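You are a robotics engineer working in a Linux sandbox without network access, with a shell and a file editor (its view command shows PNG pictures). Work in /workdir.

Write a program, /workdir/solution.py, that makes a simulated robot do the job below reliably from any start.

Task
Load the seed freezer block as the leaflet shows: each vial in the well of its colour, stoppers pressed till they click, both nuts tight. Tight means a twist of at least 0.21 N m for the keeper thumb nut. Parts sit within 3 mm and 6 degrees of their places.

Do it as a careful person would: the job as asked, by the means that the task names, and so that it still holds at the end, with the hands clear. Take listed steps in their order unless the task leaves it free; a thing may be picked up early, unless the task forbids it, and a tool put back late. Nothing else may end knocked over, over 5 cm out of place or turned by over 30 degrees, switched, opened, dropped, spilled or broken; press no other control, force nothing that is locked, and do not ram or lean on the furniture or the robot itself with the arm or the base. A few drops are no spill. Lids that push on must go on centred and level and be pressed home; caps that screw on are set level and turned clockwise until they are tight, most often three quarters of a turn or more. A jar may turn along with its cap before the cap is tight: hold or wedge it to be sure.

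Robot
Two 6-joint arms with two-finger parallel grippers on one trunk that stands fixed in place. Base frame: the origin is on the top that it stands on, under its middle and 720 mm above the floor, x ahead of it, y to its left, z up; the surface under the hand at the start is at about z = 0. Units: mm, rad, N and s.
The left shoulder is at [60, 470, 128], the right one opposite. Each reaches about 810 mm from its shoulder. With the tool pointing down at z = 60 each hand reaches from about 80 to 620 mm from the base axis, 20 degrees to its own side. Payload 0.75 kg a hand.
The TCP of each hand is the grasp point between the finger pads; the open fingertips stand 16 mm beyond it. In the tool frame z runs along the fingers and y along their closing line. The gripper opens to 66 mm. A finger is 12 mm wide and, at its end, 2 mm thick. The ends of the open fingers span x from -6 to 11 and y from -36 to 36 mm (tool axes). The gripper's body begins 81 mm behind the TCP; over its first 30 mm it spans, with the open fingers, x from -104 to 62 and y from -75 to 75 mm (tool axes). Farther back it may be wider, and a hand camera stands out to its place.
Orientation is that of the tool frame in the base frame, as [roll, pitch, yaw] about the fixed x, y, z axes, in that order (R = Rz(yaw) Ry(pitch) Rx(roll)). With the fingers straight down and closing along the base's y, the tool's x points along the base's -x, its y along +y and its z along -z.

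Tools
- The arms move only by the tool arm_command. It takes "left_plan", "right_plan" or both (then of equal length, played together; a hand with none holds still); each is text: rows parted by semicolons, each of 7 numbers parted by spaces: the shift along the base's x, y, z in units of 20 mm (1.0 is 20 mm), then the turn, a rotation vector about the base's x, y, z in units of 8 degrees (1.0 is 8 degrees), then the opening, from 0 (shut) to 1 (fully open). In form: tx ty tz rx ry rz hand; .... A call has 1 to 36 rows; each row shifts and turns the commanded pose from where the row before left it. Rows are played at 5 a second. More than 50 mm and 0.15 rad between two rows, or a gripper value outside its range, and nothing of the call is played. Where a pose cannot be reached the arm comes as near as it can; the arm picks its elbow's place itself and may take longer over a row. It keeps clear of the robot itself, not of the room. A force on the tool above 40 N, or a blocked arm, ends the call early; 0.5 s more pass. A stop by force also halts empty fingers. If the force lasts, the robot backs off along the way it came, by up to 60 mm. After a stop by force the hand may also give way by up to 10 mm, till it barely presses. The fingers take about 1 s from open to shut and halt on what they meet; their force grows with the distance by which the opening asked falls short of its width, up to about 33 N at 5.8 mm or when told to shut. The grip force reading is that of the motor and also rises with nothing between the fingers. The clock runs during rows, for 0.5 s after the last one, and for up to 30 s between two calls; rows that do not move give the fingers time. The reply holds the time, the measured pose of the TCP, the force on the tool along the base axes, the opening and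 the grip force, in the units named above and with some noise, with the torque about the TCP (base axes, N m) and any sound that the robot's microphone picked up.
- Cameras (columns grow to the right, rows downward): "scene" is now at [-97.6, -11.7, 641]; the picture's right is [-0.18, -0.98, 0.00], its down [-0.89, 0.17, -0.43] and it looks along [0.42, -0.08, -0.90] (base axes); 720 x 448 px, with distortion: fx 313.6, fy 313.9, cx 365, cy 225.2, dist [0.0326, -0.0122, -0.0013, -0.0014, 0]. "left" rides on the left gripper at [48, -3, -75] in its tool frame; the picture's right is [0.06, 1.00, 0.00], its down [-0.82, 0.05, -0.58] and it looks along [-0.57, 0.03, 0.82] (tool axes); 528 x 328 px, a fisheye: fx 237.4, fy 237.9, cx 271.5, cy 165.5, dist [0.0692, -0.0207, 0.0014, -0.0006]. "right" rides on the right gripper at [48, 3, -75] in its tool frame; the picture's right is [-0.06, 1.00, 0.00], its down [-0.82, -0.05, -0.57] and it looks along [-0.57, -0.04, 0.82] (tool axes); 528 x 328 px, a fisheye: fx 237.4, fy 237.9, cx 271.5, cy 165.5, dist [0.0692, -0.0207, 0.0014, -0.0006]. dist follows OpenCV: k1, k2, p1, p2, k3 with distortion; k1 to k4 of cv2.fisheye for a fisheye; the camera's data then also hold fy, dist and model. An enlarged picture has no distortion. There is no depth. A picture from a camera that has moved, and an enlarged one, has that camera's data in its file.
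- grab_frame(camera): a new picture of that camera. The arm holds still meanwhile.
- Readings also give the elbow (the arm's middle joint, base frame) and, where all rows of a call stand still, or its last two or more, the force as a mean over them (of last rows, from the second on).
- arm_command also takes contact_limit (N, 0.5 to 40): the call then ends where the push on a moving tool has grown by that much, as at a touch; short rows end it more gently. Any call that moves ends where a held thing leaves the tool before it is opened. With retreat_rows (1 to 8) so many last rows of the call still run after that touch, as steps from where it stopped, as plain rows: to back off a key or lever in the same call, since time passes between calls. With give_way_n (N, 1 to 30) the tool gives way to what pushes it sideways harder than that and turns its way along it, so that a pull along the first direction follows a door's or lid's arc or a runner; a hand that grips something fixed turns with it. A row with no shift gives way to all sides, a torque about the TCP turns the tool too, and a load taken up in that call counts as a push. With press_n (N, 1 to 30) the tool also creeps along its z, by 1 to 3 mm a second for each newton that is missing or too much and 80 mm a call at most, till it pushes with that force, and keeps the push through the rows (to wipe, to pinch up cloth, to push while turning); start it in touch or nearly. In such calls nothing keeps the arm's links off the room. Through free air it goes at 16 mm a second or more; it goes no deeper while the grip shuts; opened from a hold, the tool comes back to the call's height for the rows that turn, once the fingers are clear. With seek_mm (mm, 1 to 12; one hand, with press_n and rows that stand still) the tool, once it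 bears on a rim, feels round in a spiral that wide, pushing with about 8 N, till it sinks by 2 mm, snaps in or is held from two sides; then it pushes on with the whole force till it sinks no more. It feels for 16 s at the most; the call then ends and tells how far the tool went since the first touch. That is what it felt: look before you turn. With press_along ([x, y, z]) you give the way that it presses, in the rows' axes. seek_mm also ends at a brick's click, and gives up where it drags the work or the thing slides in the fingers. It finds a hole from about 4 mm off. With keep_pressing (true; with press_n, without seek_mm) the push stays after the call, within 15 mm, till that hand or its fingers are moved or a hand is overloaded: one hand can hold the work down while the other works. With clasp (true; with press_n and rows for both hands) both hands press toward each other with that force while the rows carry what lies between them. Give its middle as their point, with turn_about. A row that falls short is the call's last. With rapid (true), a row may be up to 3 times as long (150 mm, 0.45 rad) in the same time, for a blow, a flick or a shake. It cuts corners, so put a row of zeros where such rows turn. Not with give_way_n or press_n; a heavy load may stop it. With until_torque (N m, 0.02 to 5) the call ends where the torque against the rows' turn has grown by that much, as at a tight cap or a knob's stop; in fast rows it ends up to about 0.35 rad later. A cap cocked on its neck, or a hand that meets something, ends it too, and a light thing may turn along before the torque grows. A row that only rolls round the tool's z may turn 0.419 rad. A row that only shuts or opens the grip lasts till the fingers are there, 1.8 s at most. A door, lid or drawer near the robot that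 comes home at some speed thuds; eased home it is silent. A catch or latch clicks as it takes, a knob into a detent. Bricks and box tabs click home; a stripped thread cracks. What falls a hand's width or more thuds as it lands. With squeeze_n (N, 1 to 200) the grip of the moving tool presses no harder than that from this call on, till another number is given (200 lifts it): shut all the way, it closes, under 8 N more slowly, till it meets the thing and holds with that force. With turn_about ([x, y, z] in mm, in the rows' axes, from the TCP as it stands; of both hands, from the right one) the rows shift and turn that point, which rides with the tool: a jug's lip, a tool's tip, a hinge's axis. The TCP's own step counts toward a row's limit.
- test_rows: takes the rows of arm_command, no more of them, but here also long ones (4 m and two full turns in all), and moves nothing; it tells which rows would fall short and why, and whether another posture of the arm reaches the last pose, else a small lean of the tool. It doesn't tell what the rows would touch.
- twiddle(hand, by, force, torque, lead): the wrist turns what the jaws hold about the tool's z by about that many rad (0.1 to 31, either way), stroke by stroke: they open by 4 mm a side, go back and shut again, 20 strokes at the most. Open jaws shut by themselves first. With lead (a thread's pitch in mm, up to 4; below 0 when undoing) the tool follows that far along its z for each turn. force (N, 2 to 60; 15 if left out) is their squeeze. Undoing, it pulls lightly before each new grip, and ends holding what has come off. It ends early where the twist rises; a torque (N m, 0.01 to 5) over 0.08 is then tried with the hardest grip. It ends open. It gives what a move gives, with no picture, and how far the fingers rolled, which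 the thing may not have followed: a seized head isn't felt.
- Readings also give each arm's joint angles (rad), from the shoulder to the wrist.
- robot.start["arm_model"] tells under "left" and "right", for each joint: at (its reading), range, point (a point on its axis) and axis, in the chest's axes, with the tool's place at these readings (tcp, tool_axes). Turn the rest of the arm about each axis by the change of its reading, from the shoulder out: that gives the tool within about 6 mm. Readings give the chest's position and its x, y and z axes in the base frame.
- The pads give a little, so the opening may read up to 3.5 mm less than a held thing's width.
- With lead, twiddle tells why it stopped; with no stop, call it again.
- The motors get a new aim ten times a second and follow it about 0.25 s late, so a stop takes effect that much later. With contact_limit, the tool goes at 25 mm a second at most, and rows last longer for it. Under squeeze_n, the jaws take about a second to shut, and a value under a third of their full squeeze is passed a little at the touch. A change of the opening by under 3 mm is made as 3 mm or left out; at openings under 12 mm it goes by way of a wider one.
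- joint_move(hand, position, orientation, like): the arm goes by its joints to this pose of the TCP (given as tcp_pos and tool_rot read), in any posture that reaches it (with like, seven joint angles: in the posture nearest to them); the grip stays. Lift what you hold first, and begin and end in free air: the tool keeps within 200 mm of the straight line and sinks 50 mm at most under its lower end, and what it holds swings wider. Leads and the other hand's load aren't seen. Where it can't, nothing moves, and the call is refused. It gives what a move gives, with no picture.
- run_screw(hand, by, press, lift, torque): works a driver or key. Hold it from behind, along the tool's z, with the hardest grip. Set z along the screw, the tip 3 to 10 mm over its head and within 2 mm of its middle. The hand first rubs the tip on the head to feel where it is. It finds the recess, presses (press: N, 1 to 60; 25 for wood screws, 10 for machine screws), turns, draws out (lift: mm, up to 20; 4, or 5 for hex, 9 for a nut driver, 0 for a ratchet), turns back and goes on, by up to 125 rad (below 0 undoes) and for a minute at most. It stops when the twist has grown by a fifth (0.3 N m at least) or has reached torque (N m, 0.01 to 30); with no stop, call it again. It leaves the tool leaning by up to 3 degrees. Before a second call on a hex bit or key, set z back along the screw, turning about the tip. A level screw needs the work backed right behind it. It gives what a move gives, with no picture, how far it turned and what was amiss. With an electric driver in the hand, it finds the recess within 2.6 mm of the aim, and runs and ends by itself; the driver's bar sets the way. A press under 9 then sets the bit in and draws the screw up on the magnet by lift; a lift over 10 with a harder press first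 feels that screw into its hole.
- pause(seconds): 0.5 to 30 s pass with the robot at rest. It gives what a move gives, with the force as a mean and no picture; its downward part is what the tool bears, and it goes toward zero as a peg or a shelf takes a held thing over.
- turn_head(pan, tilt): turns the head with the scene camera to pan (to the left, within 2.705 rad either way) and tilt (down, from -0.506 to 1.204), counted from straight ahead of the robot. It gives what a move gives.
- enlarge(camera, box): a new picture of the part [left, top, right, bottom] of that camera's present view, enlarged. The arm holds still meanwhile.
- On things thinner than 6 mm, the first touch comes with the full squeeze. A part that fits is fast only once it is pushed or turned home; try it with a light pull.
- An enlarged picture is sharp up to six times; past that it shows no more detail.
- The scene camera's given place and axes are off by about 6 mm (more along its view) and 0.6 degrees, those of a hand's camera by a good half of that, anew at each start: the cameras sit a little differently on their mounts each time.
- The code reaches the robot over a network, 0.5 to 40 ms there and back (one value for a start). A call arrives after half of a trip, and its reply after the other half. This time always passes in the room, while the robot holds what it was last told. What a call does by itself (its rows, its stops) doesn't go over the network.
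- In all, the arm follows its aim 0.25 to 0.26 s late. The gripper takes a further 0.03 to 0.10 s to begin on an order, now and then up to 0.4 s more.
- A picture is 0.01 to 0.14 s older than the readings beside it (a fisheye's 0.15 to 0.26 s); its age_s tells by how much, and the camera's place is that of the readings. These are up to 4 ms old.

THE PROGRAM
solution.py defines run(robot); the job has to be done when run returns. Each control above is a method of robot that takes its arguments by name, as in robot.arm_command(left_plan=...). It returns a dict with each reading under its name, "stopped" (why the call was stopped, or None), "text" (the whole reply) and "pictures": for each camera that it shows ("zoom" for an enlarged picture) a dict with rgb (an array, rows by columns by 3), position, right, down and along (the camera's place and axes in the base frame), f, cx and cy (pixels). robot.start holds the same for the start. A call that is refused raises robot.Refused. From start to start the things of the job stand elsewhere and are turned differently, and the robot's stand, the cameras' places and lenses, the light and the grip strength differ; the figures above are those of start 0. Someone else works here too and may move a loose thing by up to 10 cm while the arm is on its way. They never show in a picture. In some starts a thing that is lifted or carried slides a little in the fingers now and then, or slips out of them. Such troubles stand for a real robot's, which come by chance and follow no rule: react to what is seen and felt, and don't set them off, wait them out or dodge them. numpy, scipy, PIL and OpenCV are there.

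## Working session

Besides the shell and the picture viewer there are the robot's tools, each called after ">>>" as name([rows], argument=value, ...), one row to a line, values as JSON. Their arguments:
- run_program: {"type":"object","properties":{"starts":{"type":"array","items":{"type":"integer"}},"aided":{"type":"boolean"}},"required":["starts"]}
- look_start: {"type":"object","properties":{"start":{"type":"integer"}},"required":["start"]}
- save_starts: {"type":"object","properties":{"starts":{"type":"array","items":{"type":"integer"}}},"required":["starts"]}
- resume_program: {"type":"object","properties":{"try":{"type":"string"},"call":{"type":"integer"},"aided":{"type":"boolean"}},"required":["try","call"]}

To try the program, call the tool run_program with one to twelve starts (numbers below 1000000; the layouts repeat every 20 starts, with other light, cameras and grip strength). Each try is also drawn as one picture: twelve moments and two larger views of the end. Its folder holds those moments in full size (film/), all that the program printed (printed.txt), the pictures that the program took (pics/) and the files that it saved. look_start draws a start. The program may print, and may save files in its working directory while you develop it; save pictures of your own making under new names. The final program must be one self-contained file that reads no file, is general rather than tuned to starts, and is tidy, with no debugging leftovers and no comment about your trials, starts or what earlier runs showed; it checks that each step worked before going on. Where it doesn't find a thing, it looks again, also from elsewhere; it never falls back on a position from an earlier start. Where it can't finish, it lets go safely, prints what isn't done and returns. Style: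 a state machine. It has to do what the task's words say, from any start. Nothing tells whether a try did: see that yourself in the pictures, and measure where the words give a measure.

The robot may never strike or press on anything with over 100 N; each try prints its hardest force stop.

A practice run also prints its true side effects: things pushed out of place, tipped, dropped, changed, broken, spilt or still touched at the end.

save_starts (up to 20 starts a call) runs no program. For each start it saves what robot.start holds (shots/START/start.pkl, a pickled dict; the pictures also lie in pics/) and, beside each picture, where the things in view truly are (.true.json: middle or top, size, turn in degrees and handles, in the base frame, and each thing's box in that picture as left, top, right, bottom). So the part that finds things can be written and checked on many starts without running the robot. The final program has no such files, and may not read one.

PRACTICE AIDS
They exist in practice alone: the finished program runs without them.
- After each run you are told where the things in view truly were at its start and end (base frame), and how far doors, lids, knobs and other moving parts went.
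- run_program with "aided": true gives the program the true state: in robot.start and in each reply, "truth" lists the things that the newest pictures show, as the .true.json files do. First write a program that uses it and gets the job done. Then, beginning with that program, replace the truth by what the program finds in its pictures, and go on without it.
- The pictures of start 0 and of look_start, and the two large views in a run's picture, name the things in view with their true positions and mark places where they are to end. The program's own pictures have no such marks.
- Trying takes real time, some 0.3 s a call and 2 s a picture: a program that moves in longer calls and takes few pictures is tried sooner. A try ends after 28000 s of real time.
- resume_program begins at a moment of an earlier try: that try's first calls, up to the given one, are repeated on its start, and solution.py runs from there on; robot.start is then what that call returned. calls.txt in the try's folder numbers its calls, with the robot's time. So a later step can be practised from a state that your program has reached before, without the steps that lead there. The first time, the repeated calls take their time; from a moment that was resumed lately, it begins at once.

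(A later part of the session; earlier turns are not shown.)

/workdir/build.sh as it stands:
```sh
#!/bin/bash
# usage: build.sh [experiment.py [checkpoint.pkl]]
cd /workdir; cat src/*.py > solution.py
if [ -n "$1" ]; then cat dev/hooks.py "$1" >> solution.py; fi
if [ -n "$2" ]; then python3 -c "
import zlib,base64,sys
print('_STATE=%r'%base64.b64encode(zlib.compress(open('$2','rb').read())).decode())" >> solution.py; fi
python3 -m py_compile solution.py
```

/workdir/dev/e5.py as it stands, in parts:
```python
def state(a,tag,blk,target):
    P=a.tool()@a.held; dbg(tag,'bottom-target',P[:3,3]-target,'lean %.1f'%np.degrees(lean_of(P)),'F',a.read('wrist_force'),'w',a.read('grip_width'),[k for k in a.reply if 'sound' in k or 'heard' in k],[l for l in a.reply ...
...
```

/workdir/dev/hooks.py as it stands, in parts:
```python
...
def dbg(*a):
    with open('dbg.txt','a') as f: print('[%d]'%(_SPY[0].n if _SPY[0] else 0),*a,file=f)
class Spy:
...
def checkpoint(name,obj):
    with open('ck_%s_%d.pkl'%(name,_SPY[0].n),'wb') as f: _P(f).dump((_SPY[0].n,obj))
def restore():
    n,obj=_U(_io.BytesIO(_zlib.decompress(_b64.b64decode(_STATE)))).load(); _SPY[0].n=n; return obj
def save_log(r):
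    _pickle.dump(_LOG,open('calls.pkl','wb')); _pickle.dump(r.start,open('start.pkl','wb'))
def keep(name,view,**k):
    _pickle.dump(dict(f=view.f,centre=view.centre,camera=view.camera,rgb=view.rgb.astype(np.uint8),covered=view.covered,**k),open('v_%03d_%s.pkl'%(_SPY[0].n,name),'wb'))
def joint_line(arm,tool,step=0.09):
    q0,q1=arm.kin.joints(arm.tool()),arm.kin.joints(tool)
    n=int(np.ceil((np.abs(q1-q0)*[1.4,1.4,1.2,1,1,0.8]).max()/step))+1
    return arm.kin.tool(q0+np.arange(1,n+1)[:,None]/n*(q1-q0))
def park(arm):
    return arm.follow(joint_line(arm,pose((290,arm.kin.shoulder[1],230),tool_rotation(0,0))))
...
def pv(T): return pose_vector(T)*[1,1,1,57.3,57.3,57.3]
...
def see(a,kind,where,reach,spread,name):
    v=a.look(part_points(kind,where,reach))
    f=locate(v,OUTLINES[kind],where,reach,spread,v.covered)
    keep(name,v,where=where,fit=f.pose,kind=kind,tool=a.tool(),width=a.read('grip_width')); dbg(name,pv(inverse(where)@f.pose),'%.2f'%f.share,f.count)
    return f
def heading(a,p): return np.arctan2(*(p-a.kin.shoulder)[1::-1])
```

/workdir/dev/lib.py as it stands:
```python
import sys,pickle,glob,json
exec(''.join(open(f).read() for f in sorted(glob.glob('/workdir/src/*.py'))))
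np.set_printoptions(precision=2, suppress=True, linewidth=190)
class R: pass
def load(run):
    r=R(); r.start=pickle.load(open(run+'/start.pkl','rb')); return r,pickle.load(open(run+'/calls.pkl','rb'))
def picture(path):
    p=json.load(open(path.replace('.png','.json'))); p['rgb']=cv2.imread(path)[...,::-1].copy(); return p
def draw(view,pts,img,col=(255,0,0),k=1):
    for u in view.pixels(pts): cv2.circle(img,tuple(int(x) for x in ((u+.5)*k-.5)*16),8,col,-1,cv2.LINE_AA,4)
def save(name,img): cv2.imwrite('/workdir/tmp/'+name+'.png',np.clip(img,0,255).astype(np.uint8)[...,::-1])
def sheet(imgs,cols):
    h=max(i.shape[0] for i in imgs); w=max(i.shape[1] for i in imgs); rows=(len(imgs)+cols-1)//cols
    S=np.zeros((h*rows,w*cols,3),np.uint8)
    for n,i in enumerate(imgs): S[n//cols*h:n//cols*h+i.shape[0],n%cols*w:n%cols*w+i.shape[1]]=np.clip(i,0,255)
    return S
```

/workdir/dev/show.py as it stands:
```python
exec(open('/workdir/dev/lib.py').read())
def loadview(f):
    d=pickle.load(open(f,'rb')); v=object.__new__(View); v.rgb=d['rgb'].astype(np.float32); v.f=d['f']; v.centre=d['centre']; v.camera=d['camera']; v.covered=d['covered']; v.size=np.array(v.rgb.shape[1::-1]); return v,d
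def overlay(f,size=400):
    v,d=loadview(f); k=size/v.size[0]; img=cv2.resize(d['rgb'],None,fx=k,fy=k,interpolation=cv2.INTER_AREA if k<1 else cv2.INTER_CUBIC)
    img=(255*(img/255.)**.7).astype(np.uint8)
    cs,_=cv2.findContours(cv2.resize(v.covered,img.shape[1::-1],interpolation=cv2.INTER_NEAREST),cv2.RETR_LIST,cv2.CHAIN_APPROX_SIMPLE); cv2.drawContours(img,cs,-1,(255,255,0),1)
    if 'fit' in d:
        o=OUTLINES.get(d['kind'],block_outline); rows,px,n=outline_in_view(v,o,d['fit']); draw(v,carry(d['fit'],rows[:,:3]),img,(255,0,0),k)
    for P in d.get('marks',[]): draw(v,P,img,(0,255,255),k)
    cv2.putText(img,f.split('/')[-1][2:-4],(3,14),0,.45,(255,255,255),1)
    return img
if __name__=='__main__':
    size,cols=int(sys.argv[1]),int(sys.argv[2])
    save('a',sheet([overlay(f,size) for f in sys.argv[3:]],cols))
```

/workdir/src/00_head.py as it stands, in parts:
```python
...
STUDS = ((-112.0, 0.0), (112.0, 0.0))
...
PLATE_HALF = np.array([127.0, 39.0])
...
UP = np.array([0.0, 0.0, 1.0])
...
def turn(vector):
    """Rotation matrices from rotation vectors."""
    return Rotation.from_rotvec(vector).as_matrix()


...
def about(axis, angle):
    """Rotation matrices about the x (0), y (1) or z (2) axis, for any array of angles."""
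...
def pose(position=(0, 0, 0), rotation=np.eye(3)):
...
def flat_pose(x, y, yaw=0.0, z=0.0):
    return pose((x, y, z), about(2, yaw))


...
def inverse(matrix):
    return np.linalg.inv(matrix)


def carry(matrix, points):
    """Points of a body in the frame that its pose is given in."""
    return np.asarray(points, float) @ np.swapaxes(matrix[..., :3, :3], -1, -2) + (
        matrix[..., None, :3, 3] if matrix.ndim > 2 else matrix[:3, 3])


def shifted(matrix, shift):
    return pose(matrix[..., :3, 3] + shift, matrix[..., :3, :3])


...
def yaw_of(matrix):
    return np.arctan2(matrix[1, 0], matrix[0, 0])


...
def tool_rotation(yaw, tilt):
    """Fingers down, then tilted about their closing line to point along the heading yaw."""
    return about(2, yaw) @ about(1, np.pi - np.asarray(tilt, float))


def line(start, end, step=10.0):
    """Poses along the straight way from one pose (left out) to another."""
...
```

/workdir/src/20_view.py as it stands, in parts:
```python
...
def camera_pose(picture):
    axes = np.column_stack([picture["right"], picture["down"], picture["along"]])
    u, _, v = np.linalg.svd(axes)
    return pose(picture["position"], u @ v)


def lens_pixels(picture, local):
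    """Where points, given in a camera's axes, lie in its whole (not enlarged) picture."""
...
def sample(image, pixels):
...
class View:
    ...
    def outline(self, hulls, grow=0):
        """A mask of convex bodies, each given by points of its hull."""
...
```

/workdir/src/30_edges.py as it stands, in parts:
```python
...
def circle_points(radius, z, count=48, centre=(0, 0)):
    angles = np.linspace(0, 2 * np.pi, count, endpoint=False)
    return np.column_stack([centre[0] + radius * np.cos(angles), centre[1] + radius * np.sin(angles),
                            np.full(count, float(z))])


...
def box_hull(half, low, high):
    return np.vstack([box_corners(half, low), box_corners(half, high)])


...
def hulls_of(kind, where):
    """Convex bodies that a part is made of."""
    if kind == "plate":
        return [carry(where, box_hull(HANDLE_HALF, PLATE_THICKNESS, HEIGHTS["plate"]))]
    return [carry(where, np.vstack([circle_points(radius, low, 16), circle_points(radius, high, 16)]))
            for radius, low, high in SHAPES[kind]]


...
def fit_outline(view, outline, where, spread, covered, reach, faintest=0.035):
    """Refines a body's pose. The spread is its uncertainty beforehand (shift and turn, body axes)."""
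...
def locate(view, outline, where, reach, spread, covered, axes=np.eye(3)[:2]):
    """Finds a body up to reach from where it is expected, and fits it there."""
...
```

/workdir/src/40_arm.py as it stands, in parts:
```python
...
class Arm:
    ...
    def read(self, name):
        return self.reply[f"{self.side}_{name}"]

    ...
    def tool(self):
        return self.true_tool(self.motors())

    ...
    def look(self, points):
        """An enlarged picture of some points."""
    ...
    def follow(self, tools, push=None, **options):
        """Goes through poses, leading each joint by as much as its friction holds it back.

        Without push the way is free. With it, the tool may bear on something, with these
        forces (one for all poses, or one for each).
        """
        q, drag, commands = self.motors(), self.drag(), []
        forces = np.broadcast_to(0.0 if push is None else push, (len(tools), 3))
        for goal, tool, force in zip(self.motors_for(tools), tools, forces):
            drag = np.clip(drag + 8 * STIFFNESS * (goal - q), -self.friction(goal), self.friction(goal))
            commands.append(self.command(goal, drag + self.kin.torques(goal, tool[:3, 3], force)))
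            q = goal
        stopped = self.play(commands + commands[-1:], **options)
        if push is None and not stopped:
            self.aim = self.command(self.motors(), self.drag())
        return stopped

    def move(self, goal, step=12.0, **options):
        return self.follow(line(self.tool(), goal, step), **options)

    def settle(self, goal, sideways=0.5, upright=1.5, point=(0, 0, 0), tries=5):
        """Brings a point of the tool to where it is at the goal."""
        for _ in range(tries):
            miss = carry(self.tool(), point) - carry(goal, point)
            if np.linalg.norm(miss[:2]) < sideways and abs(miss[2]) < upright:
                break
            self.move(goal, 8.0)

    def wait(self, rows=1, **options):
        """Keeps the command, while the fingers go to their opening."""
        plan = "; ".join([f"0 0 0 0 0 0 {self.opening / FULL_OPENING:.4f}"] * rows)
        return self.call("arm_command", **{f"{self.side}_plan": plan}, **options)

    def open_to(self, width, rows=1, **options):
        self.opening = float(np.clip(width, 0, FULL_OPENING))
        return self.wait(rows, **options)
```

>>> resume_program(try="012_start1", call=80, aided=true)

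```text
start 1: the program crashed; ended at 217 s after 79 calls; force stops 0; side effects: freezer bung is still touched; picture: runs/013_start1/film.png
truly, at the start (base frame, mm): seed freezer block middle [292.0, 41.0, 50.0], turned -79.0 degrees; seed vial middle [66.0, 309.0, 31.0], turned 163.0 degrees; seed vial middle [466.0, 238.0, 31.0], turned 131.0 degrees; seed vial middle [383.0, 329.0, 31.0], turned 84.0 degrees; seed vial middle [433.0, 141.0, 31.0], turned -2.0 degrees; seed vial middle [143.0, 160.0, 31.0], turned -109.0 degrees; seed vial middle [445.0, 187.0, 31.0], turned 68.0 degrees; seed vial middle [264.0, 487.0, 31.0], turned 171.0 degrees; silica gel cartridge middle [429.0, 66.0, 36.0], turned -144.0 degrees; keeper plate middle [431.0, -99.0, 12.0], turned 89.0 degrees; stopper middle [118.0, 72.0, 10.0], turned -9.0 degrees; stopper middle [289.0, -370.0, 10.0], turned 23.0 degrees; stopper middle [23.0, -311.0, 10.0], turned -18.0 degrees; stopper middle [289.0, -204.0, 10.0], turned -128.0 degrees; stopper middle [292.0, -307.0, 10.0], turned -174.0 degrees; stopper middle [129.0, -205.0, 10.0], turned 106.0 degrees
truly, at the end (base frame, mm): seed freezer block middle [292.0, 41.0, 50.0], turned -79.0 degrees; seed vial middle [66.0, 309.0, 31.0], turned 163.0 degrees; seed vial middle [466.0, 238.0, 31.0], turned 131.0 degrees; seed vial middle [273.0, 13.0, 41.0], turned 45.0 degrees; seed vial middle [433.0, 141.0, 31.0], turned -2.0 degrees; seed vial middle [143.0, 160.0, 31.0], turned -109.0 degrees; seed vial middle [445.0, 187.0, 31.0], turned 68.0 degrees; seed vial middle [264.0, 487.0, 31.0], turned 171.0 degrees; silica gel cartridge middle [429.0, 66.0, 36.0], turned -144.0 degrees; keeper plate middle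 [431.0, -99.0, 12.0], turned 89.0 degrees; stopper middle [118.0, 72.0, 10.0], turned -9.0 degrees; stopper middle [289.0, -370.0, 10.0], turned 23.0 degrees; stopper middle [23.0, -311.0, 10.0], turned -18.0 degrees; stopper middle [273.0, 14.0, 78.0], turned -110.0 degrees; stopper middle [292.0, -307.0, 10.0], turned -174.0 degrees; stopper middle [129.0, -205.0, 10.0], turned 106.0 degrees
Traceback (most recent call last):
  File "solution.py", line 866, in run
    a.follow([goal(seat-9*UP,a)]*2,push=(0,0,-F)); state(a,'push %d'%F,blk,seat)
    ~~~~~~~~^^^^^^^^^^^^^^^^^^^^^^^^^^^^^^^^^^^^^
  File "solution.py", line 647, in follow
    for goal, tool, force in zip(self.motors_for(tools), tools, forces):
                                 ~~~~~~~~~~~~~~~^^^^^^^
  File "solution.py", line 586, in motors_for
    q = self.kin.joints(tool)
  File "solution.py", line 175, in joints
    rotation = tool[..., :3, :3]
               ~~~~^^^^^^^^^^^^^
TypeError: list indices must be integers or slices, not tuple
```

```bash
cd /workdir && cat runs/013*/dbg.txt | tr -s ' '; python3 dev/show.py 400 3 runs/013_start1/v_*.pkl
```

```text
[83] blk [ 0.19 -0.14 -0.16 -0.31 0.04 0.04] 1.0 210
[83] held in wide [ 0.2 0.02 -0.17 0.03 -0.17 -0. ] 0.9824561403508771
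[85] above (0, 0) bottom-target [-0.29 0.18 3.59] lean 0.0 F [1.0, -4.6, 5.0] w 22.4 [] []
[86] down bottom-target [ 0.5 -0.22 -11.04] lean 0.1 F [1.6, -4.4, 6.0] w 22.4 [] []
[90] above (1, 0) bottom-target [1.35 0.18 5.11] lean 0.2 F [2.2, -3.4, 3.8] w 22.4 [] []
[91] down bottom-target [ 0.13 0.27 -8.33] lean 0.1 F [1.5, -4.3, 5.9] w 22.4 [] []
[96] above (0, 1.6) bottom-target [0.01 1.56 4.19] lean 0.3 F [-8.7, 18.2, -3.8] w 22.4 [] []
[97] down bottom-target [ 0.34 0.08 -9.55] lean 0.4 F [1.8, -3.8, 5.7] w 22.4 [] []
[101] above (-2.2, 0) bottom-target [-2.28 0.18 3.78] lean 0.3 F [0.7, -2.9, -3.1] w 22.4 [] []
[102] down bottom-target [-0.94 -0.39 -7.48] lean 0.7 F [3.4, -3.4, 6.1] w 22.4 [] []
[104] above (0, -3) bottom-target [-0.06 -2.69 5.17] lean 0.1 F [-7.8, 17.2, -1.8] w 22.4 [] []
[105] down bottom-target [ 1.47 -7.18 1.01] lean 1.2 F [4.2, -8.3, 19.2] w 22.4 [] []
[109] above (0, 0) bottom-target [ 0.33 -0.07 5.48] lean 0.2 F [-8.0, 15.2, -2.1] w 22.4 [] []
[110] down bottom-target [ 0.07 -0.25 -8.92] lean 0.2 F [1.5, -4.3, 6.4] w 22.4 [] []
[111] home bottom-target [ -0.55 -0.33 -19.13] lean 0.3 F [5.1, -11.5, 16.3] w 22.4 [] []
[112] vial_home [ 0.39 0.39 -0.36 0.57 0.06 0. ] 0.97 60
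[113] open bottom-target [ -0.45 -0.32 -19.13] lean 0.3 F [2.6, -4.9, 1.9] w 34.4 [] []
[115] vial_left [-0.72 1.69 1.76 1.01 0.45 -0. ] 0.89 101
[120] blk [ 0.02 -0.35 -0.65 -0.18 0.25 0.05] 0.9494949494949495 188
[126] above (0, 0) bottom-target [ 0.28 -0.85 3.59] lean 0.1 F [4.0, 8.6, 5.2] w 24.0 [] []
[127] down bottom-target [-0.26 0.98 -8.71] lean 0.2 F [3.6, 7.9, 10.2] w 24.0 [] []
[133] above (1, 0) bottom-target [0.43 0.88 8.13] lean 0.5 F [-9.4, -20.3, -4.2] w 24.0 [] []
[134] down bottom-target [ 1.03 1.43 -5.3 ] lean 0.4 F [0.6, 1.8, 10.1] w 24.0 [] []
[140] above (0, 1.6) bottom-target [-0.66 1.01 3.48] lean 0.2 F [5.1, 12.0, -2.4] w 24.0 [] []
[141] down bottom-target [ 0.57 0.97 -7.41] lean 0.2 F [-0.1, 3.8, 5.1] w 24.0 [] []
[147] above (-2.2, 0) bottom-target [-1.62 -0.31 5.21] lean 0.2 F [-4.8, -12.7, -3.0] w 24.0 [] []
[148] down bottom-target [-1.38 -0.41 -6.49] lean 0.2 F [0.6, 2.3, 5.3] w 24.0 [] []
[151] above (0, -3) bottom-target [-0.41 -2.86 4.11] lean 0.1 F [5.0, 8.1, -1.4] w 24.0 [] []
[152] down bottom-target [ 0.45 -2.05 -5.35] lean 0.7 F [0.2, 4.2, 6.5] w 24.0 [] []
[158] above (0, 0) bottom-target [0.9 0.61 4.1 ] lean 0.1 F [0.3, 0.0, -6.5] w 24.0 [] []
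[159] down bottom-target [ 0.38 1.25 -5.1 ] lean 0.4 F [-6.2, -15.1, -2.3] w 24.0 [] []
```

View /workdir/tmp/a.png

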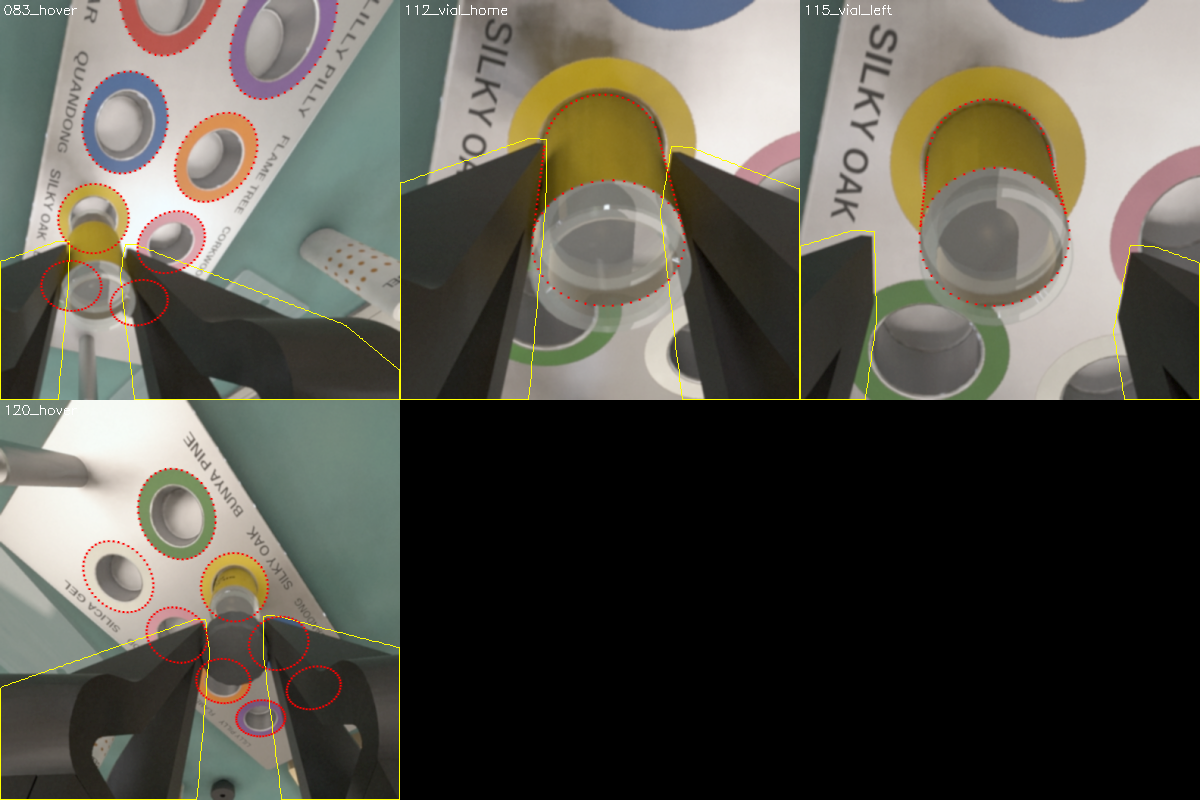

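```bash
cd /workdir && sed -i 's/        q, drag, commands = self.motors(), self.drag(), \[\]/        tools, q, drag, commands = np.array(tools), self.motors(), self.drag(), []/' src/40_arm.py && python3 - <<'EOF'
s=open('/workdir/dev/e5.py').read()
open('/workdir/dev/hooks.py','a').write(s[:s.index('def run')])
EOF
cat > dev/e6.py <<'EOF'
def run(robot):
    robot=Spy(robot); arms,cal,T0,seat=restore(); a=arms[1]; blk=None
    def goal(p,a):
        R0=tool_rotation(heading(a,seat),0); ax=R0@a.held[:3,2]; R1=turn(np.cross(ax,UP))@R0
        return pose(p-R1@a.held[:3,3],R1)
    a.settle(goal(seat+4*UP,a),.8,1.5,a.held[:3,3]); state(a,'above',blk,seat)
    for z in (-2,-4,-6,-8,-9):
        a.follow(line(a.tool(),goal(seat+z*UP,a),3),push=(0,0,0)); state(a,'   down %d'%z,blk,seat)
    for F in (2,4,6,9,12,15,18,21,24,27,30):
        a.follow([goal(seat-9*UP,a)]*2,push=(0,0,-F)); state(a,'push %d'%F,blk,seat)
    dbg(a.reply.keys())
    a.follow([a.tool()]*2,push=(0,0,0)); state(a,'relax',blk,seat)
    see(a,'stopper',a.tool()@a.held,3,[3,3,3,.05,.05,.001],'stopper_home')
    a.open_to(36); a.move(shifted(a.tool(),40*UP),8); see(a,'stopper',pose(seat-9*UP),3,[3,3,3,.05,.05,.001],'stopper_left')
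    checkpoint('pressed',(arms,cal,T0))
    save_log(robot)
EOF
./build.sh dev/e6.py runs/013_start1/ck_stop_120.pkl
```

```text
(no output)
```

>>> resume_program(try="013_start1", call=120, aided=true)

```text
start 1: the program ran to its end; ended at 198 s after 22 calls; force stops 3, the hardest at 40 N; side effects: none; picture: runs/014_start1/film.png
truly, at the start (base frame, mm): seed freezer block middle [292.0, 41.0, 50.0], turned -79.0 degrees; seed vial middle [66.0, 309.0, 31.0], turned 163.0 degrees; seed vial middle [466.0, 238.0, 31.0], turned 131.0 degrees; seed vial middle [383.0, 329.0, 31.0], turned 84.0 degrees; seed vial middle [433.0, 141.0, 31.0], turned -2.0 degrees; seed vial middle [143.0, 160.0, 31.0], turned -109.0 degrees; seed vial middle [445.0, 187.0, 31.0], turned 68.0 degrees; seed vial middle [264.0, 487.0, 31.0], turned 171.0 degrees; silica gel cartridge middle [429.0, 66.0, 36.0], turned -144.0 degrees; keeper plate middle [431.0, -99.0, 12.0], turned 89.0 degrees; stopper middle [118.0, 72.0, 10.0], turned -9.0 degrees; stopper middle [289.0, -370.0, 10.0], turned 23.0 degrees; stopper middle [23.0, -311.0, 10.0], turned -18.0 degrees; stopper middle [289.0, -204.0, 10.0], turned -128.0 degrees; stopper middle [292.0, -307.0, 10.0], turned -174.0 degrees; stopper middle [129.0, -205.0, 10.0], turned 106.0 degrees
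truly, at the end (base frame, mm): seed freezer block middle [292.0, 41.0, 50.0], turned -79.0 degrees; seed vial middle [66.0, 309.0, 31.0], turned 163.0 degrees; seed vial middle [466.0, 238.0, 31.0], turned 131.0 degrees; seed vial middle [272.0, 13.0, 41.0], turned 42.0 degrees; seed vial middle [433.0, 141.0, 31.0], turned -2.0 degrees; seed vial middle [143.0, 160.0, 31.0], turned -109.0 degrees; seed vial middle [445.0, 187.0, 31.0], turned 68.0 degrees; seed vial middle [264.0, 487.0, 31.0], turned 171.0 degrees; silica gel cartridge middle [429.0, 66.0, 36.0], turned -144.0 degrees; keeper plate middle [431.0, -99.0, 12.0], turned 89.0 degrees; stopper middle [118.0, 72.0, 10.0], turned -9.0 degrees; stopper middle [289.0, -370.0, 10.0], turned 23.0 degrees; stopper middle [23.0, -311.0, 10.0], turned -18.0 degrees; stopper middle [272.0, 13.0, 74.0], turned -110.0 degrees; stopper middle [292.0, -307.0, 10.0], turned -174.0 degrees; stopper middle [129.0, -205.0, 10.0], turned 106.0 degrees
```

```bash
cd /workdir && cat runs/014*/dbg.txt | tr -s ' '; python3 dev/show.py 500 3 runs/014_start1/v_*.pkl
```

```text
[121] above bottom-target [-0.33 -0.57 2.89] lean 0.2 F [2.7, 5.8, 4.3] w 24.0 [] []
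[122] down -2 bottom-target [-0.09 0.32 -3.63] lean 0.2 F [1.6, 2.2, 5.8] w 24.0 [] []
[123] down -4 bottom-target [ 0.01 0.02 -5.23] lean 0.2 F [3.0, 9.7, -1.4] w 24.0 [] []
[124] down -6 bottom-target [ 0.01 -0.08 -5.13] lean 0.2 F [4.2, 10.1, -0.3] w 24.0 [] []
[125] down -8 bottom-target [-0.29 -0.57 -7.03] lean 0.2 F [8.0, 17.1, 2.8] w 24.0 [] []
[126] down -9 bottom-target [-0.29 -0.57 -6.93] lean 0.2 F [3.2, 6.9, 0.1] w 24.0 [] []
[127] push 2 bottom-target [-0.33 0.18 -8.8 ] lean 0.2 F [9.0, 19.5, 6.4] w 24.0 [] []
[128] push 4 bottom-target [-0.23 -0.02 -8.92] lean 0.1 F [-8.6, -16.4, 6.6] w 24.0 [] []
[129] push 6 bottom-target [ -0.44 0.58 -10.01] lean 0.2 F [6.4, 16.5, 21.2] w 24.0 ['heard'] ['heard: snap']
[130] push 9 bottom-target [ -0.61 0.31 -10.03] lean 0.2 F [-6.3, -11.1, 13.8] w 24.0 [] []
[131] push 12 bottom-target [ -0.53 0.06 -10.03] lean 0.2 F [-1.9, -1.5, 18.1] w 24.0 [] []
[132] push 15 bottom-target [ -0.2 0. -10.13] lean 0.2 F [7.0, 17.6, 27.6] w 24.0 [] []
[133] push 18 bottom-target [ -0.23 -0.06 -10.15] lean 0.4 F [0.3, -0.4, 27.5] w 24.0 [] []
[134] STOPPED arm_command stopped in row 3 (right hand): the force on the tool passed its limit at 40 N (the readings are from after the stop); the commanded pose is now the measured one
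[134] push 21 bottom-target [-0.25 -0.26 -9.91] lean 0.1 F [2.7, 5.5, 2.8] w 24.0 [] ['stops so far: 1, the hardest at 40 N', 'stopped in row 3 (right hand): the force on the tool passed its limit at 40 N (the readings are from after the stop); the commanded pose is now the measured one']
[135] push 24 bottom-target [ -0.28 -0.03 -10.23] lean 0.3 F [-6.2, -12.6, 35.6] w 24.0 [] ['stops so far: 1, the hardest at 40 N']
[136] STOPPED arm_command stopped in row 2 (right hand): the force on the tool passed its limit at 40 N (the readings are from after the stop); the commanded pose is now the measured one
[136] push 27 bottom-target [ 0. 0.02 -10.43] lean 0.2 F [2.1, 4.8, 3.2] w 24.0 [] ['stops so far: 2, the hardest at 40 N', 'stopped in row 2 (right hand): the force on the tool passed its limit at 40 N (the readings are from after the stop); the commanded pose is now the measured one']
[137] STOPPED arm_command stopped in row 4 (right hand): the force on the tool passed its limit at 40 N (the readings are from after the stop); the commanded pose is now the measured one
[137] push 30 bottom-target [ -0.12 -0.3 -10.51] lean 0.1 F [-0.8, -0.3, 0.4] w 24.0 [] ['stops so far: 3, the hardest at 40 N', 'stopped in row 4 (right hand): the force on the tool passed its limit at 40 N (the readings are from after the stop); the commanded pose is now the measured one']
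[137] dict_keys(['stopped', 'text', 't', 'left_tcp_pos', 'left_tool_rot', 'left_wrist_force', 'left_mean force', 'left_torque', 'left_grip_width', 'left_grip_force', 'left_joint angles', 'left_elbow', 'right_tcp_pos', 'right_tool_rot', 'right_wrist_force', 'right_mean force', 'right_torque', 'right_grip_width', 'right_grip_force', 'right_joint angles', 'right_elbow', "right joints allow a turn about the tool's z of", 'chest position', 'chest axes', 'head pan, tilt', 'stops so far', 'stopped in row 4 (right hand)', 'truth', 'pictures'])
[138] relax bottom-target [ -0.11 -0.18 -10.31] lean 0.1 F [0.0, -0.1, 1.5] w 24.0 [] ['stops so far: 3, the hardest at 40 N']
[139] stopper_home [-0.53 -0.41 2.14 0.5 -0.23 0. ] 1.00 78
[142] stopper_left [-0.08 -0.63 0.82 0.2 0.04 -0. ] 0.98 118
```

View /workdir/tmp/a.png

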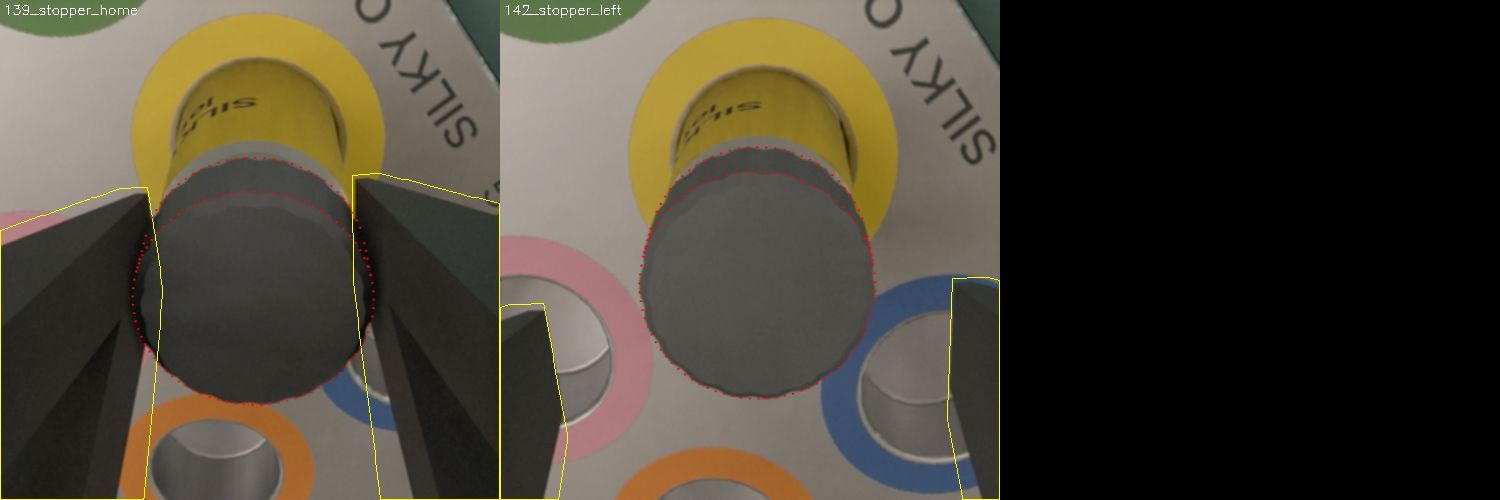

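```bash
cd /workdir
python3 - <<'EOF'
exec(open('/workdir/dev/lib.py').read())
p=picture('shots/1/pics/000_scene.png'); cam=camera_pose(p)
xs=np.arange(680,-60,-1.); ys=np.arange(600,-600,-1.)
P=np.stack(np.broadcast_arrays(xs[:,None],ys[None],12.),-1)
img=sample(p['rgb'],lens_pixels(p,carry(inverse(cam),P.reshape(-1,3)).reshape(P.shape))-.5).copy()
img=(255*(img/255.)**.7).astype(np.uint8)
for x in range(0,700,100): cv2.putText(img,str(x),(0,680-x),0,.4,(255,255,0))
for y in range(-500,600,100): cv2.putText(img,'|%d'%y,(600-y,735),0,.4,(255,255,0))
save('a',img)
EOF
```

```text
(no output)
```

View /workdir/tmp/a.png

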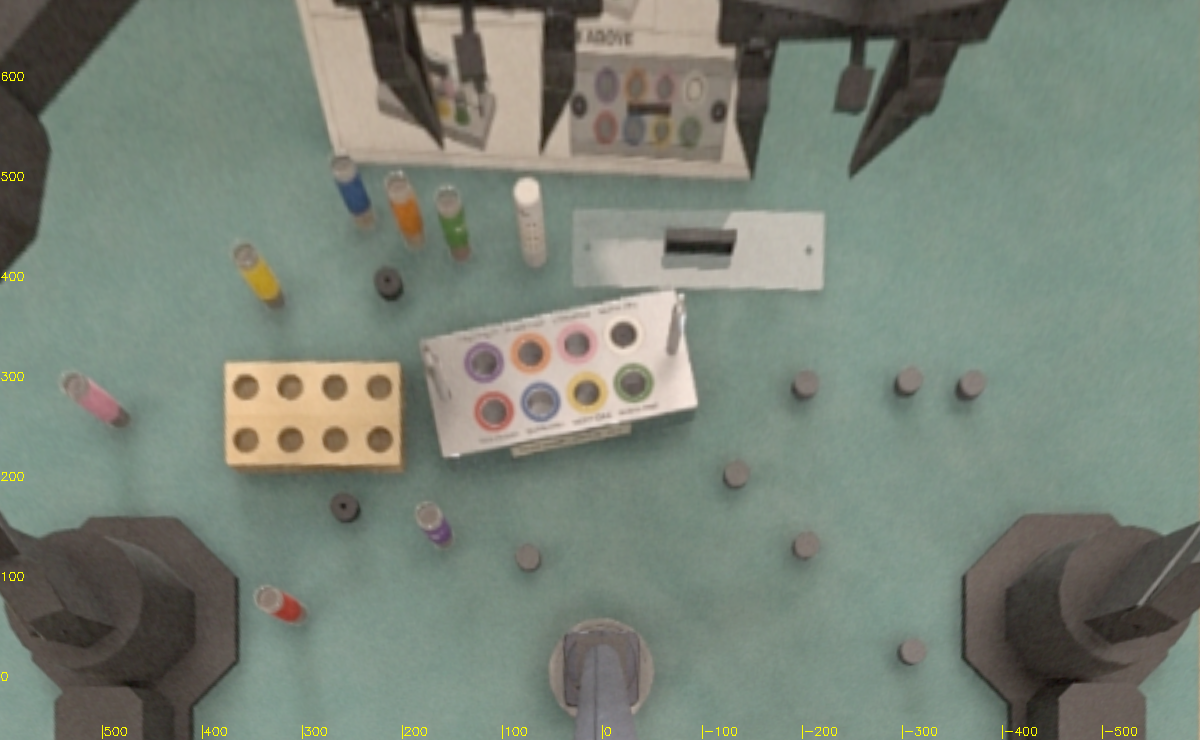

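```bash
cd /workdir && cat > dev/e7.py <<'EOF'
def plate_points(W): return carry(W,box_hull(PLATE_HALF+6,0,23))
def seep(a,W,reach,spread,name,pts=None):
    v=a.look(plate_points(W) if pts is None else pts)
    f=locate(v,plate_outline,W,reach,spread,v.covered); f=fit_outline(v,plate_outline,f.pose,spread,v.covered,4)
    keep(name,v,where=W,fit=f.pose,kind='plate',tool=a.tool(),width=a.read('grip_width')); dbg(name,pv(inverse(W)@f.pose),'%.2f'%f.share,f.count)
    return v,f
def run(robot):
    robot=Spy(robot); arms,cal,T0=restore(); a=arms[1]
    a.move(shifted(a.tool(),70*UP),25); a.open_to(40)
    W=flat_pose(431,-99,np.radians(89)); G=pose((0,0,24),tool_rotation(0,0))
    a.follow(joint_line(a,shifted(W@G,130*UP))); v,f=seep(a,W,10,[10,10,2,.01,.01,.03],'plate_high'); W=flat_pose(*f.pose[:2,3],yaw_of(f.pose))
    a.move(shifted(W@G,50*UP),20); v,f=seep(a,W,5,[5,5,2,.01,.01,.03],'plate_hover'); W=flat_pose(*f.pose[:2,3],yaw_of(f.pose),f.pose[2,3])
    a.move(shifted(W@G,5*UP)); a.settle(W@G,.8,1.2); a.open_to(0,2); dbg('shut',a.read('grip_width'),a.read('grip_force'))
    v,f=seep(a,W,4,[3,3,2,.01,.01,.03],'plate_shut'); a.held=inverse(a.tool())@f.pose
    a.move(shifted(a.tool(),125*UP),15); v,f=seep(a,a.tool()@a.held,4,[2,2,2,.03,.05,.03],'plate_held'); a.held=inverse(a.tool())@f.pose
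    dbg('held',pv(G@a.held)); 
    blk=cal.block; flip=pose(rotation=about(2,np.pi))
    def goal(z,off=(0,0),yaw=0): return blk@flip@flat_pose(*off,yaw,z)@inverse(a.held)
    a.follow(joint_line(a,goal(130),.05)); a.move(goal(108))
    v,f=seep(a,a.tool()@a.held,3,[2,2,2,.03,.05,.03],'plate_over'); a.held=inverse(a.tool())@f.pose
    cov=v.covered|v.outline(hulls_of('plate',f.pose)+hulls_of('vial',blk@pose((23,-24,20))),4)
    g=locate(v,block_outline,blk,5,[3,3,3,.02,.02,.02],cov); dbg('blk',pv(inverse(blk)@g.pose),g.share,g.count); keep('rings',v,fit=g.pose,kind='block',marks=[carry(g.pose,circle_points(r,z,20,s)) for s in STUDS for r,z in((2.1,99.5),(6,84.5))])
    blk=flat_pose(*g.pose[:2,3],yaw_of(g.pose),g.pose[2,3])
    checkpoint('plate',(arms,cal,T0,blk))
    def st(tag):
        P=inverse(blk@flip)@a.tool()@a.held; dbg(tag,pv(P),'F',a.read('wrist_force'),a.read('torque'),a.reply.get('heard'))
    for off,yw in (((0,0),0),((1.2,0),0),((0,1.2),0),((0,0),.012),((-2,0),0),((0,-2.2),0),((0,0),0)):
        a.move(goal(107,off,yw)); a.settle(goal(103.5,off,yw),.5,1.5); st('above %s %s'%(off,yw))
        a.follow(line(a.tool(),goal(93,off,yw),3),push=(0,0,0)); st('   down')
    a.follow(line(a.tool(),goal(83,off,yw),3),push=(0,0,-1)); st('   home')
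    seep(a,a.tool()@a.held,3,[2,2,2,.03,.05,.03],'plate_home')
    a.open_to(34); a.move(shifted(a.tool(),50*UP),10); seep(a,blk@flip@pose((0,0,84.5)),3,[2,2,2,.03,.05,.03],'plate_left')
    park(a)
    checkpoint('plated',(arms,cal,T0))
    save_log(robot)
EOF
ls runs/014_start1/ck*; ./build.sh dev/e7.py runs/014_start1/ck_pressed_142.pkl
```

```text
runs/014_start1/ck_pressed_142.pkl
```

>>> resume_program(try="014_start1", call=142, aided=true)

```text
start 1: the program ran to its end; ended at 272 s after 63 calls; force stops 3, the hardest at 40 N; side effects: none; picture: runs/015_start1/film.png
truly, at the start (base frame, mm): seed freezer block middle [292.0, 41.0, 50.0], turned -79.0 degrees; seed vial middle [66.0, 309.0, 31.0], turned 163.0 degrees; seed vial middle [466.0, 238.0, 31.0], turned 131.0 degrees; seed vial middle [383.0, 329.0, 31.0], turned 84.0 degrees; seed vial middle [433.0, 141.0, 31.0], turned -2.0 degrees; seed vial middle [143.0, 160.0, 31.0], turned -109.0 degrees; seed vial middle [445.0, 187.0, 31.0], turned 68.0 degrees; seed vial middle [264.0, 487.0, 31.0], turned 171.0 degrees; silica gel cartridge middle [429.0, 66.0, 36.0], turned -144.0 degrees; keeper plate middle [431.0, -99.0, 12.0], turned 89.0 degrees; stopper middle [118.0, 72.0, 10.0], turned -9.0 degrees; stopper middle [289.0, -370.0, 10.0], turned 23.0 degrees; stopper middle [23.0, -311.0, 10.0], turned -18.0 degrees; stopper middle [289.0, -204.0, 10.0], turned -128.0 degrees; stopper middle [292.0, -307.0, 10.0], turned -174.0 degrees; stopper middle [129.0, -205.0, 10.0], turned 106.0 degrees
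truly, at the end (base frame, mm): seed freezer block middle [292.0, 41.0, 50.0], turned -79.0 degrees; seed vial middle [66.0, 309.0, 31.0], turned 163.0 degrees; seed vial middle [466.0, 238.0, 31.0], turned 131.0 degrees; seed vial middle [272.0, 13.0, 41.0], turned 42.0 degrees; seed vial middle [433.0, 141.0, 31.0], turned -2.0 degrees; seed vial middle [143.0, 160.0, 31.0], turned -109.0 degrees; seed vial middle [445.0, 187.0, 31.0], turned 68.0 degrees; seed vial middle [264.0, 487.0, 31.0], turned 171.0 degrees; silica gel cartridge middle [429.0, 66.0, 36.0], turned -144.0 degrees; keeper plate middle [434.0, -151.0, 12.0], turned 84.0 degrees; stopper middle [118.0, 72.0, 10.0], turned -9.0 degrees; stopper middle [289.0, -370.0, 10.0], turned 23.0 degrees; stopper middle [23.0, -311.0, 10.0], turned -18.0 degrees; stopper middle [272.0, 13.0, 74.0], turned -110.0 degrees; stopper middle [292.0, -307.0, 10.0], turned -174.0 degrees; stopper middle [129.0, -205.0, 10.0], turned 106.0 degrees
```

```bash
cd /workdir && cat runs/015*/dbg.txt | tr -s ' '; python3 dev/show.py 440 4 runs/015_start1/v_*.pkl; ls runs/015*/ck*
```

```text
[146] plate_high [ 0.7 -3.27 -1.84 -0.24 -0.19 0.16] 0.95 218
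[148] plate_hover [-2.48 3.09 -2.32 -0.05 -0.02 -0.15] 0.67 131
[151] shut 0.0 22.9
[152] plate_shut [ 0.39 3.96 0.31 -0.06 0.03 0.3 ] 0.10 7
[154] plate_held [-0.78 1.45 1.23 0.05 0.63 -2.14] 0.42 28
[154] held [-1.32 5.16 2.67 -0.02 0.83 -1.7 ]
[157] plate_over [-1.91 1.24 -0.67 0.04 -0.48 0.38] 0.13 9
[157] blk [ 0.78 -0.78 -0.08 0.05 -0.18 0.05] 0.9044117647058824 123
[162] above (0, 0) 0 [ -0.45 0.07 104.88 -0.09 0.07 -0.09] F [-7.5, -16.8, -5.9] [0.35, -0.05, -0.05] None
[163] down [ 0.01 -0.29 97.29 -0.2 -0.16 -0.07] F [14.0, 31.2, 5.2] [-0.34, 0.14, 0.0] None
[166] above (1.2, 0) 0 [ 1.22 0.06 104.18 0.14 0.07 0.01] F [-11.6, -24.2, -5.9] [0.24, -0.1, 0.03] None
[167] down [ 1.12 -0.57 87.82 0.18 0.47 -0.35] F [14.6, 32.8, 3.8] [-0.3, 0.12, 0.02] None
[170] above (0, 1.2) 0 [ -0.05 1.4 102.4 0.14 -0.04 -0.08] F [7.7, 15.2, -0.5] [-0.09, -0.03, 0.01] None
[171] down [-0.38 1.62 91.92 0.13 -0.04 -0.05] F [15.7, 31.7, 4.2] [-0.37, 0.11, 0.09] None
[177] above (0, 0) 0.012 [ 1.19 -0.78 106.65 -0.36 -0.56 0.71] F [14.6, 30.2, 4.5] [-0.29, 0.06, -0.01] None
[178] down [ 1.6 -0.54 98.16 -0.48 -0.62 0.85] F [12.6, 26.6, 4.7] [-0.25, 0.18, 0.07] None
[184] above (-2, 0) 0 [-2.39 2.41 99.75 0.7 0.33 0.15] F [14.4, 31.3, 4.9] [-0.36, 0.06, -0.01] None
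[185] down [-2.25 0.5 91.13 0.3 -0.03 -0.05] F [13.5, 31.4, 4.1] [-0.25, 0.18, 0.02] None
[191] above (0, -2.2) 0 [ -0.56 -3.11 103.67 -0.21 0.18 0.01] F [13.4, 28.8, 3.2] [-0.26, 0.23, 0.01] None
[192] down [-0.51 -1.85 92.3 -0.21 0.07 0.06] F [16.5, 32.0, 4.4] [-0.33, 0.08, 0.05] None
[198] above (0, 0) 0 [ -0.51 0.7 106.79 0.14 -0.04 -0.1 ] F [-11.0, -23.7, -5.0] [0.34, -0.07, 0.01] None
[199] down [ 0.16 -1.27 88.31 -0.16 0.19 0.18] F [16.0, 31.9, 4.6] [-0.3, 0.21, 0.08] None
[200] home [ 0.26 0.06 76.53 0. 0.36 0.26] F [7.4, 15.8, -1.4] [0.1, -0.15, -0.02] None
[201] plate_home [-1.06 -0.06 0.29 -0.72 -0.85 -0.24] 0.36 25
[204] plate_left [-1.28 -0.18 -0.68 -1.25 -0.18 -0.21] 0.38 69
runs/015_start1/ck_plate_157.pkl
runs/015_start1/ck_plated_205.pkl
```

View /workdir/tmp/a.png

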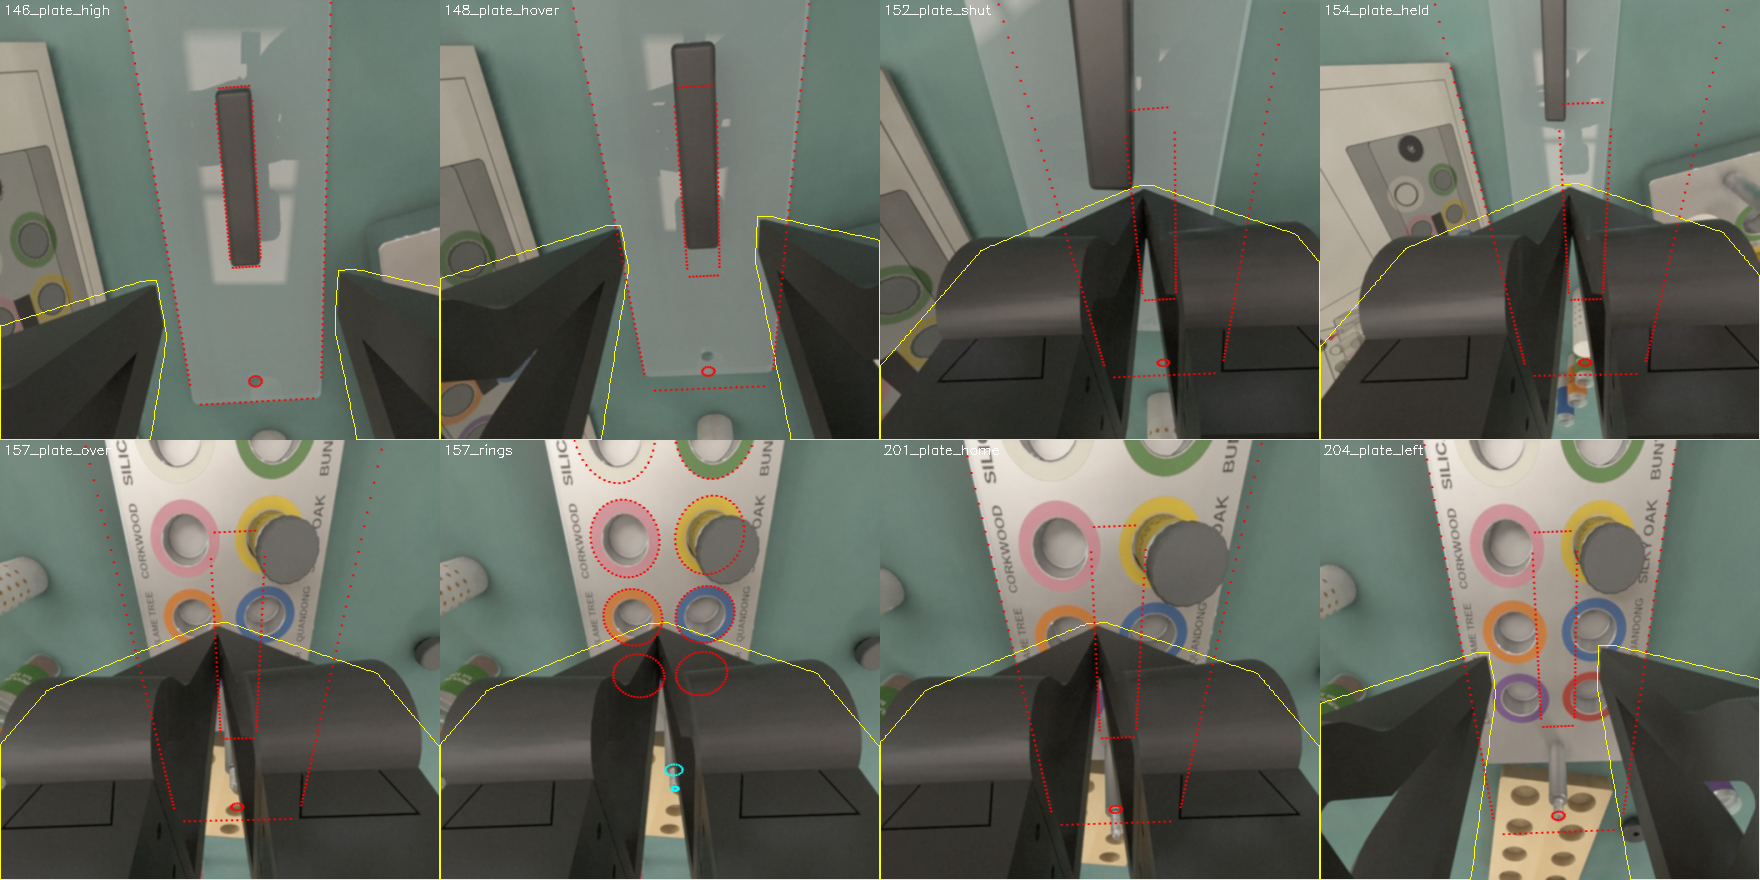

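```bash
cd /workdir
python3 - <<'EOF'
s=open('/workdir/dev/e7.py').read()
open('/workdir/dev/hooks.py','a').write(s[:s.index('def run')])
s=s[s.index('def run'):]
s=s.replace("    a.move(shifted(W@G,50*UP),20);","""    for k in range(8):
        a.wait(2); a.look(plate_points(W)); t=[t for t in robot.truth if 'plate' in t['name']][0]; dbg(robot.t,t['centre'],t['yaw'])
    W=flat_pose(*t['centre'][:2],np.radians(t['yaw']))
    a.move(shifted(W@G,50*UP),20);""")
s=s.replace("G=pose((0,0,24),tool_rotation(0,0))","G=pose((0,0,24),tool_rotation(0,0.2))")
open('/workdir/dev/e7.py','w').write(s)
EOF
./build.sh dev/e7.py runs/014_start1/ck_pressed_142.pkl
```

```text
(no output)
```

>>> resume_program(try="014_start1", call=142, aided=true)

```text
start 1: the program ran to its end; ended at 278 s after 79 calls; force stops 0; side effects: none; picture: runs/016_start1/film.png
truly, at the start (base frame, mm): seed freezer block middle [292.0, 41.0, 50.0], turned -79.0 degrees; seed vial middle [66.0, 309.0, 31.0], turned 163.0 degrees; seed vial middle [466.0, 238.0, 31.0], turned 131.0 degrees; seed vial middle [383.0, 329.0, 31.0], turned 84.0 degrees; seed vial middle [433.0, 141.0, 31.0], turned -2.0 degrees; seed vial middle [143.0, 160.0, 31.0], turned -109.0 degrees; seed vial middle [445.0, 187.0, 31.0], turned 68.0 degrees; seed vial middle [264.0, 487.0, 31.0], turned 171.0 degrees; silica gel cartridge middle [429.0, 66.0, 36.0], turned -144.0 degrees; keeper plate middle [431.0, -99.0, 12.0], turned 89.0 degrees; stopper middle [118.0, 72.0, 10.0], turned -9.0 degrees; stopper middle [289.0, -370.0, 10.0], turned 23.0 degrees; stopper middle [23.0, -311.0, 10.0], turned -18.0 degrees; stopper middle [289.0, -204.0, 10.0], turned -128.0 degrees; stopper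 middle [292.0, -307.0, 10.0], turned -174.0 degrees; stopper middle [129.0, -205.0, 10.0], turned 106.0 degrees
truly, at the end (base frame, mm): seed freezer block middle [292.0, 41.0, 50.0], turned -79.0 degrees; seed vial middle [66.0, 309.0, 31.0], turned 163.0 degrees; seed vial middle [466.0, 238.0, 31.0], turned 131.0 degrees; seed vial middle [272.0, 13.0, 41.0], turned 42.0 degrees; seed vial middle [443.0, 145.0, 31.0], turned -4.0 degrees; seed vial middle [143.0, 160.0, 31.0], turned -109.0 degrees; seed vial middle [445.0, 187.0, 31.0], turned 68.0 degrees; seed vial middle [264.0, 487.0, 31.0], turned 171.0 degrees; silica gel cartridge middle [469.0, 115.0, 15.0], turned 44.0 degrees; keeper plate middle [425.0, 32.0, 12.0], turned 112.0 degrees; stopper middle [118.0, 72.0, 10.0], turned -9.0 degrees; stopper middle [289.0, -370.0, 10.0], turned 23.0 degrees; stopper middle [23.0, -311.0, 10.0], turned -18.0 degrees; stopper middle [272.0, 13.0, 74.0], turned -110.0 degrees; stopper middle [292.0, -307.0, 10.0], turned -174.0 degrees; stopper middle [129.0, -205.0, 10.0], turned 106.0 degrees
```

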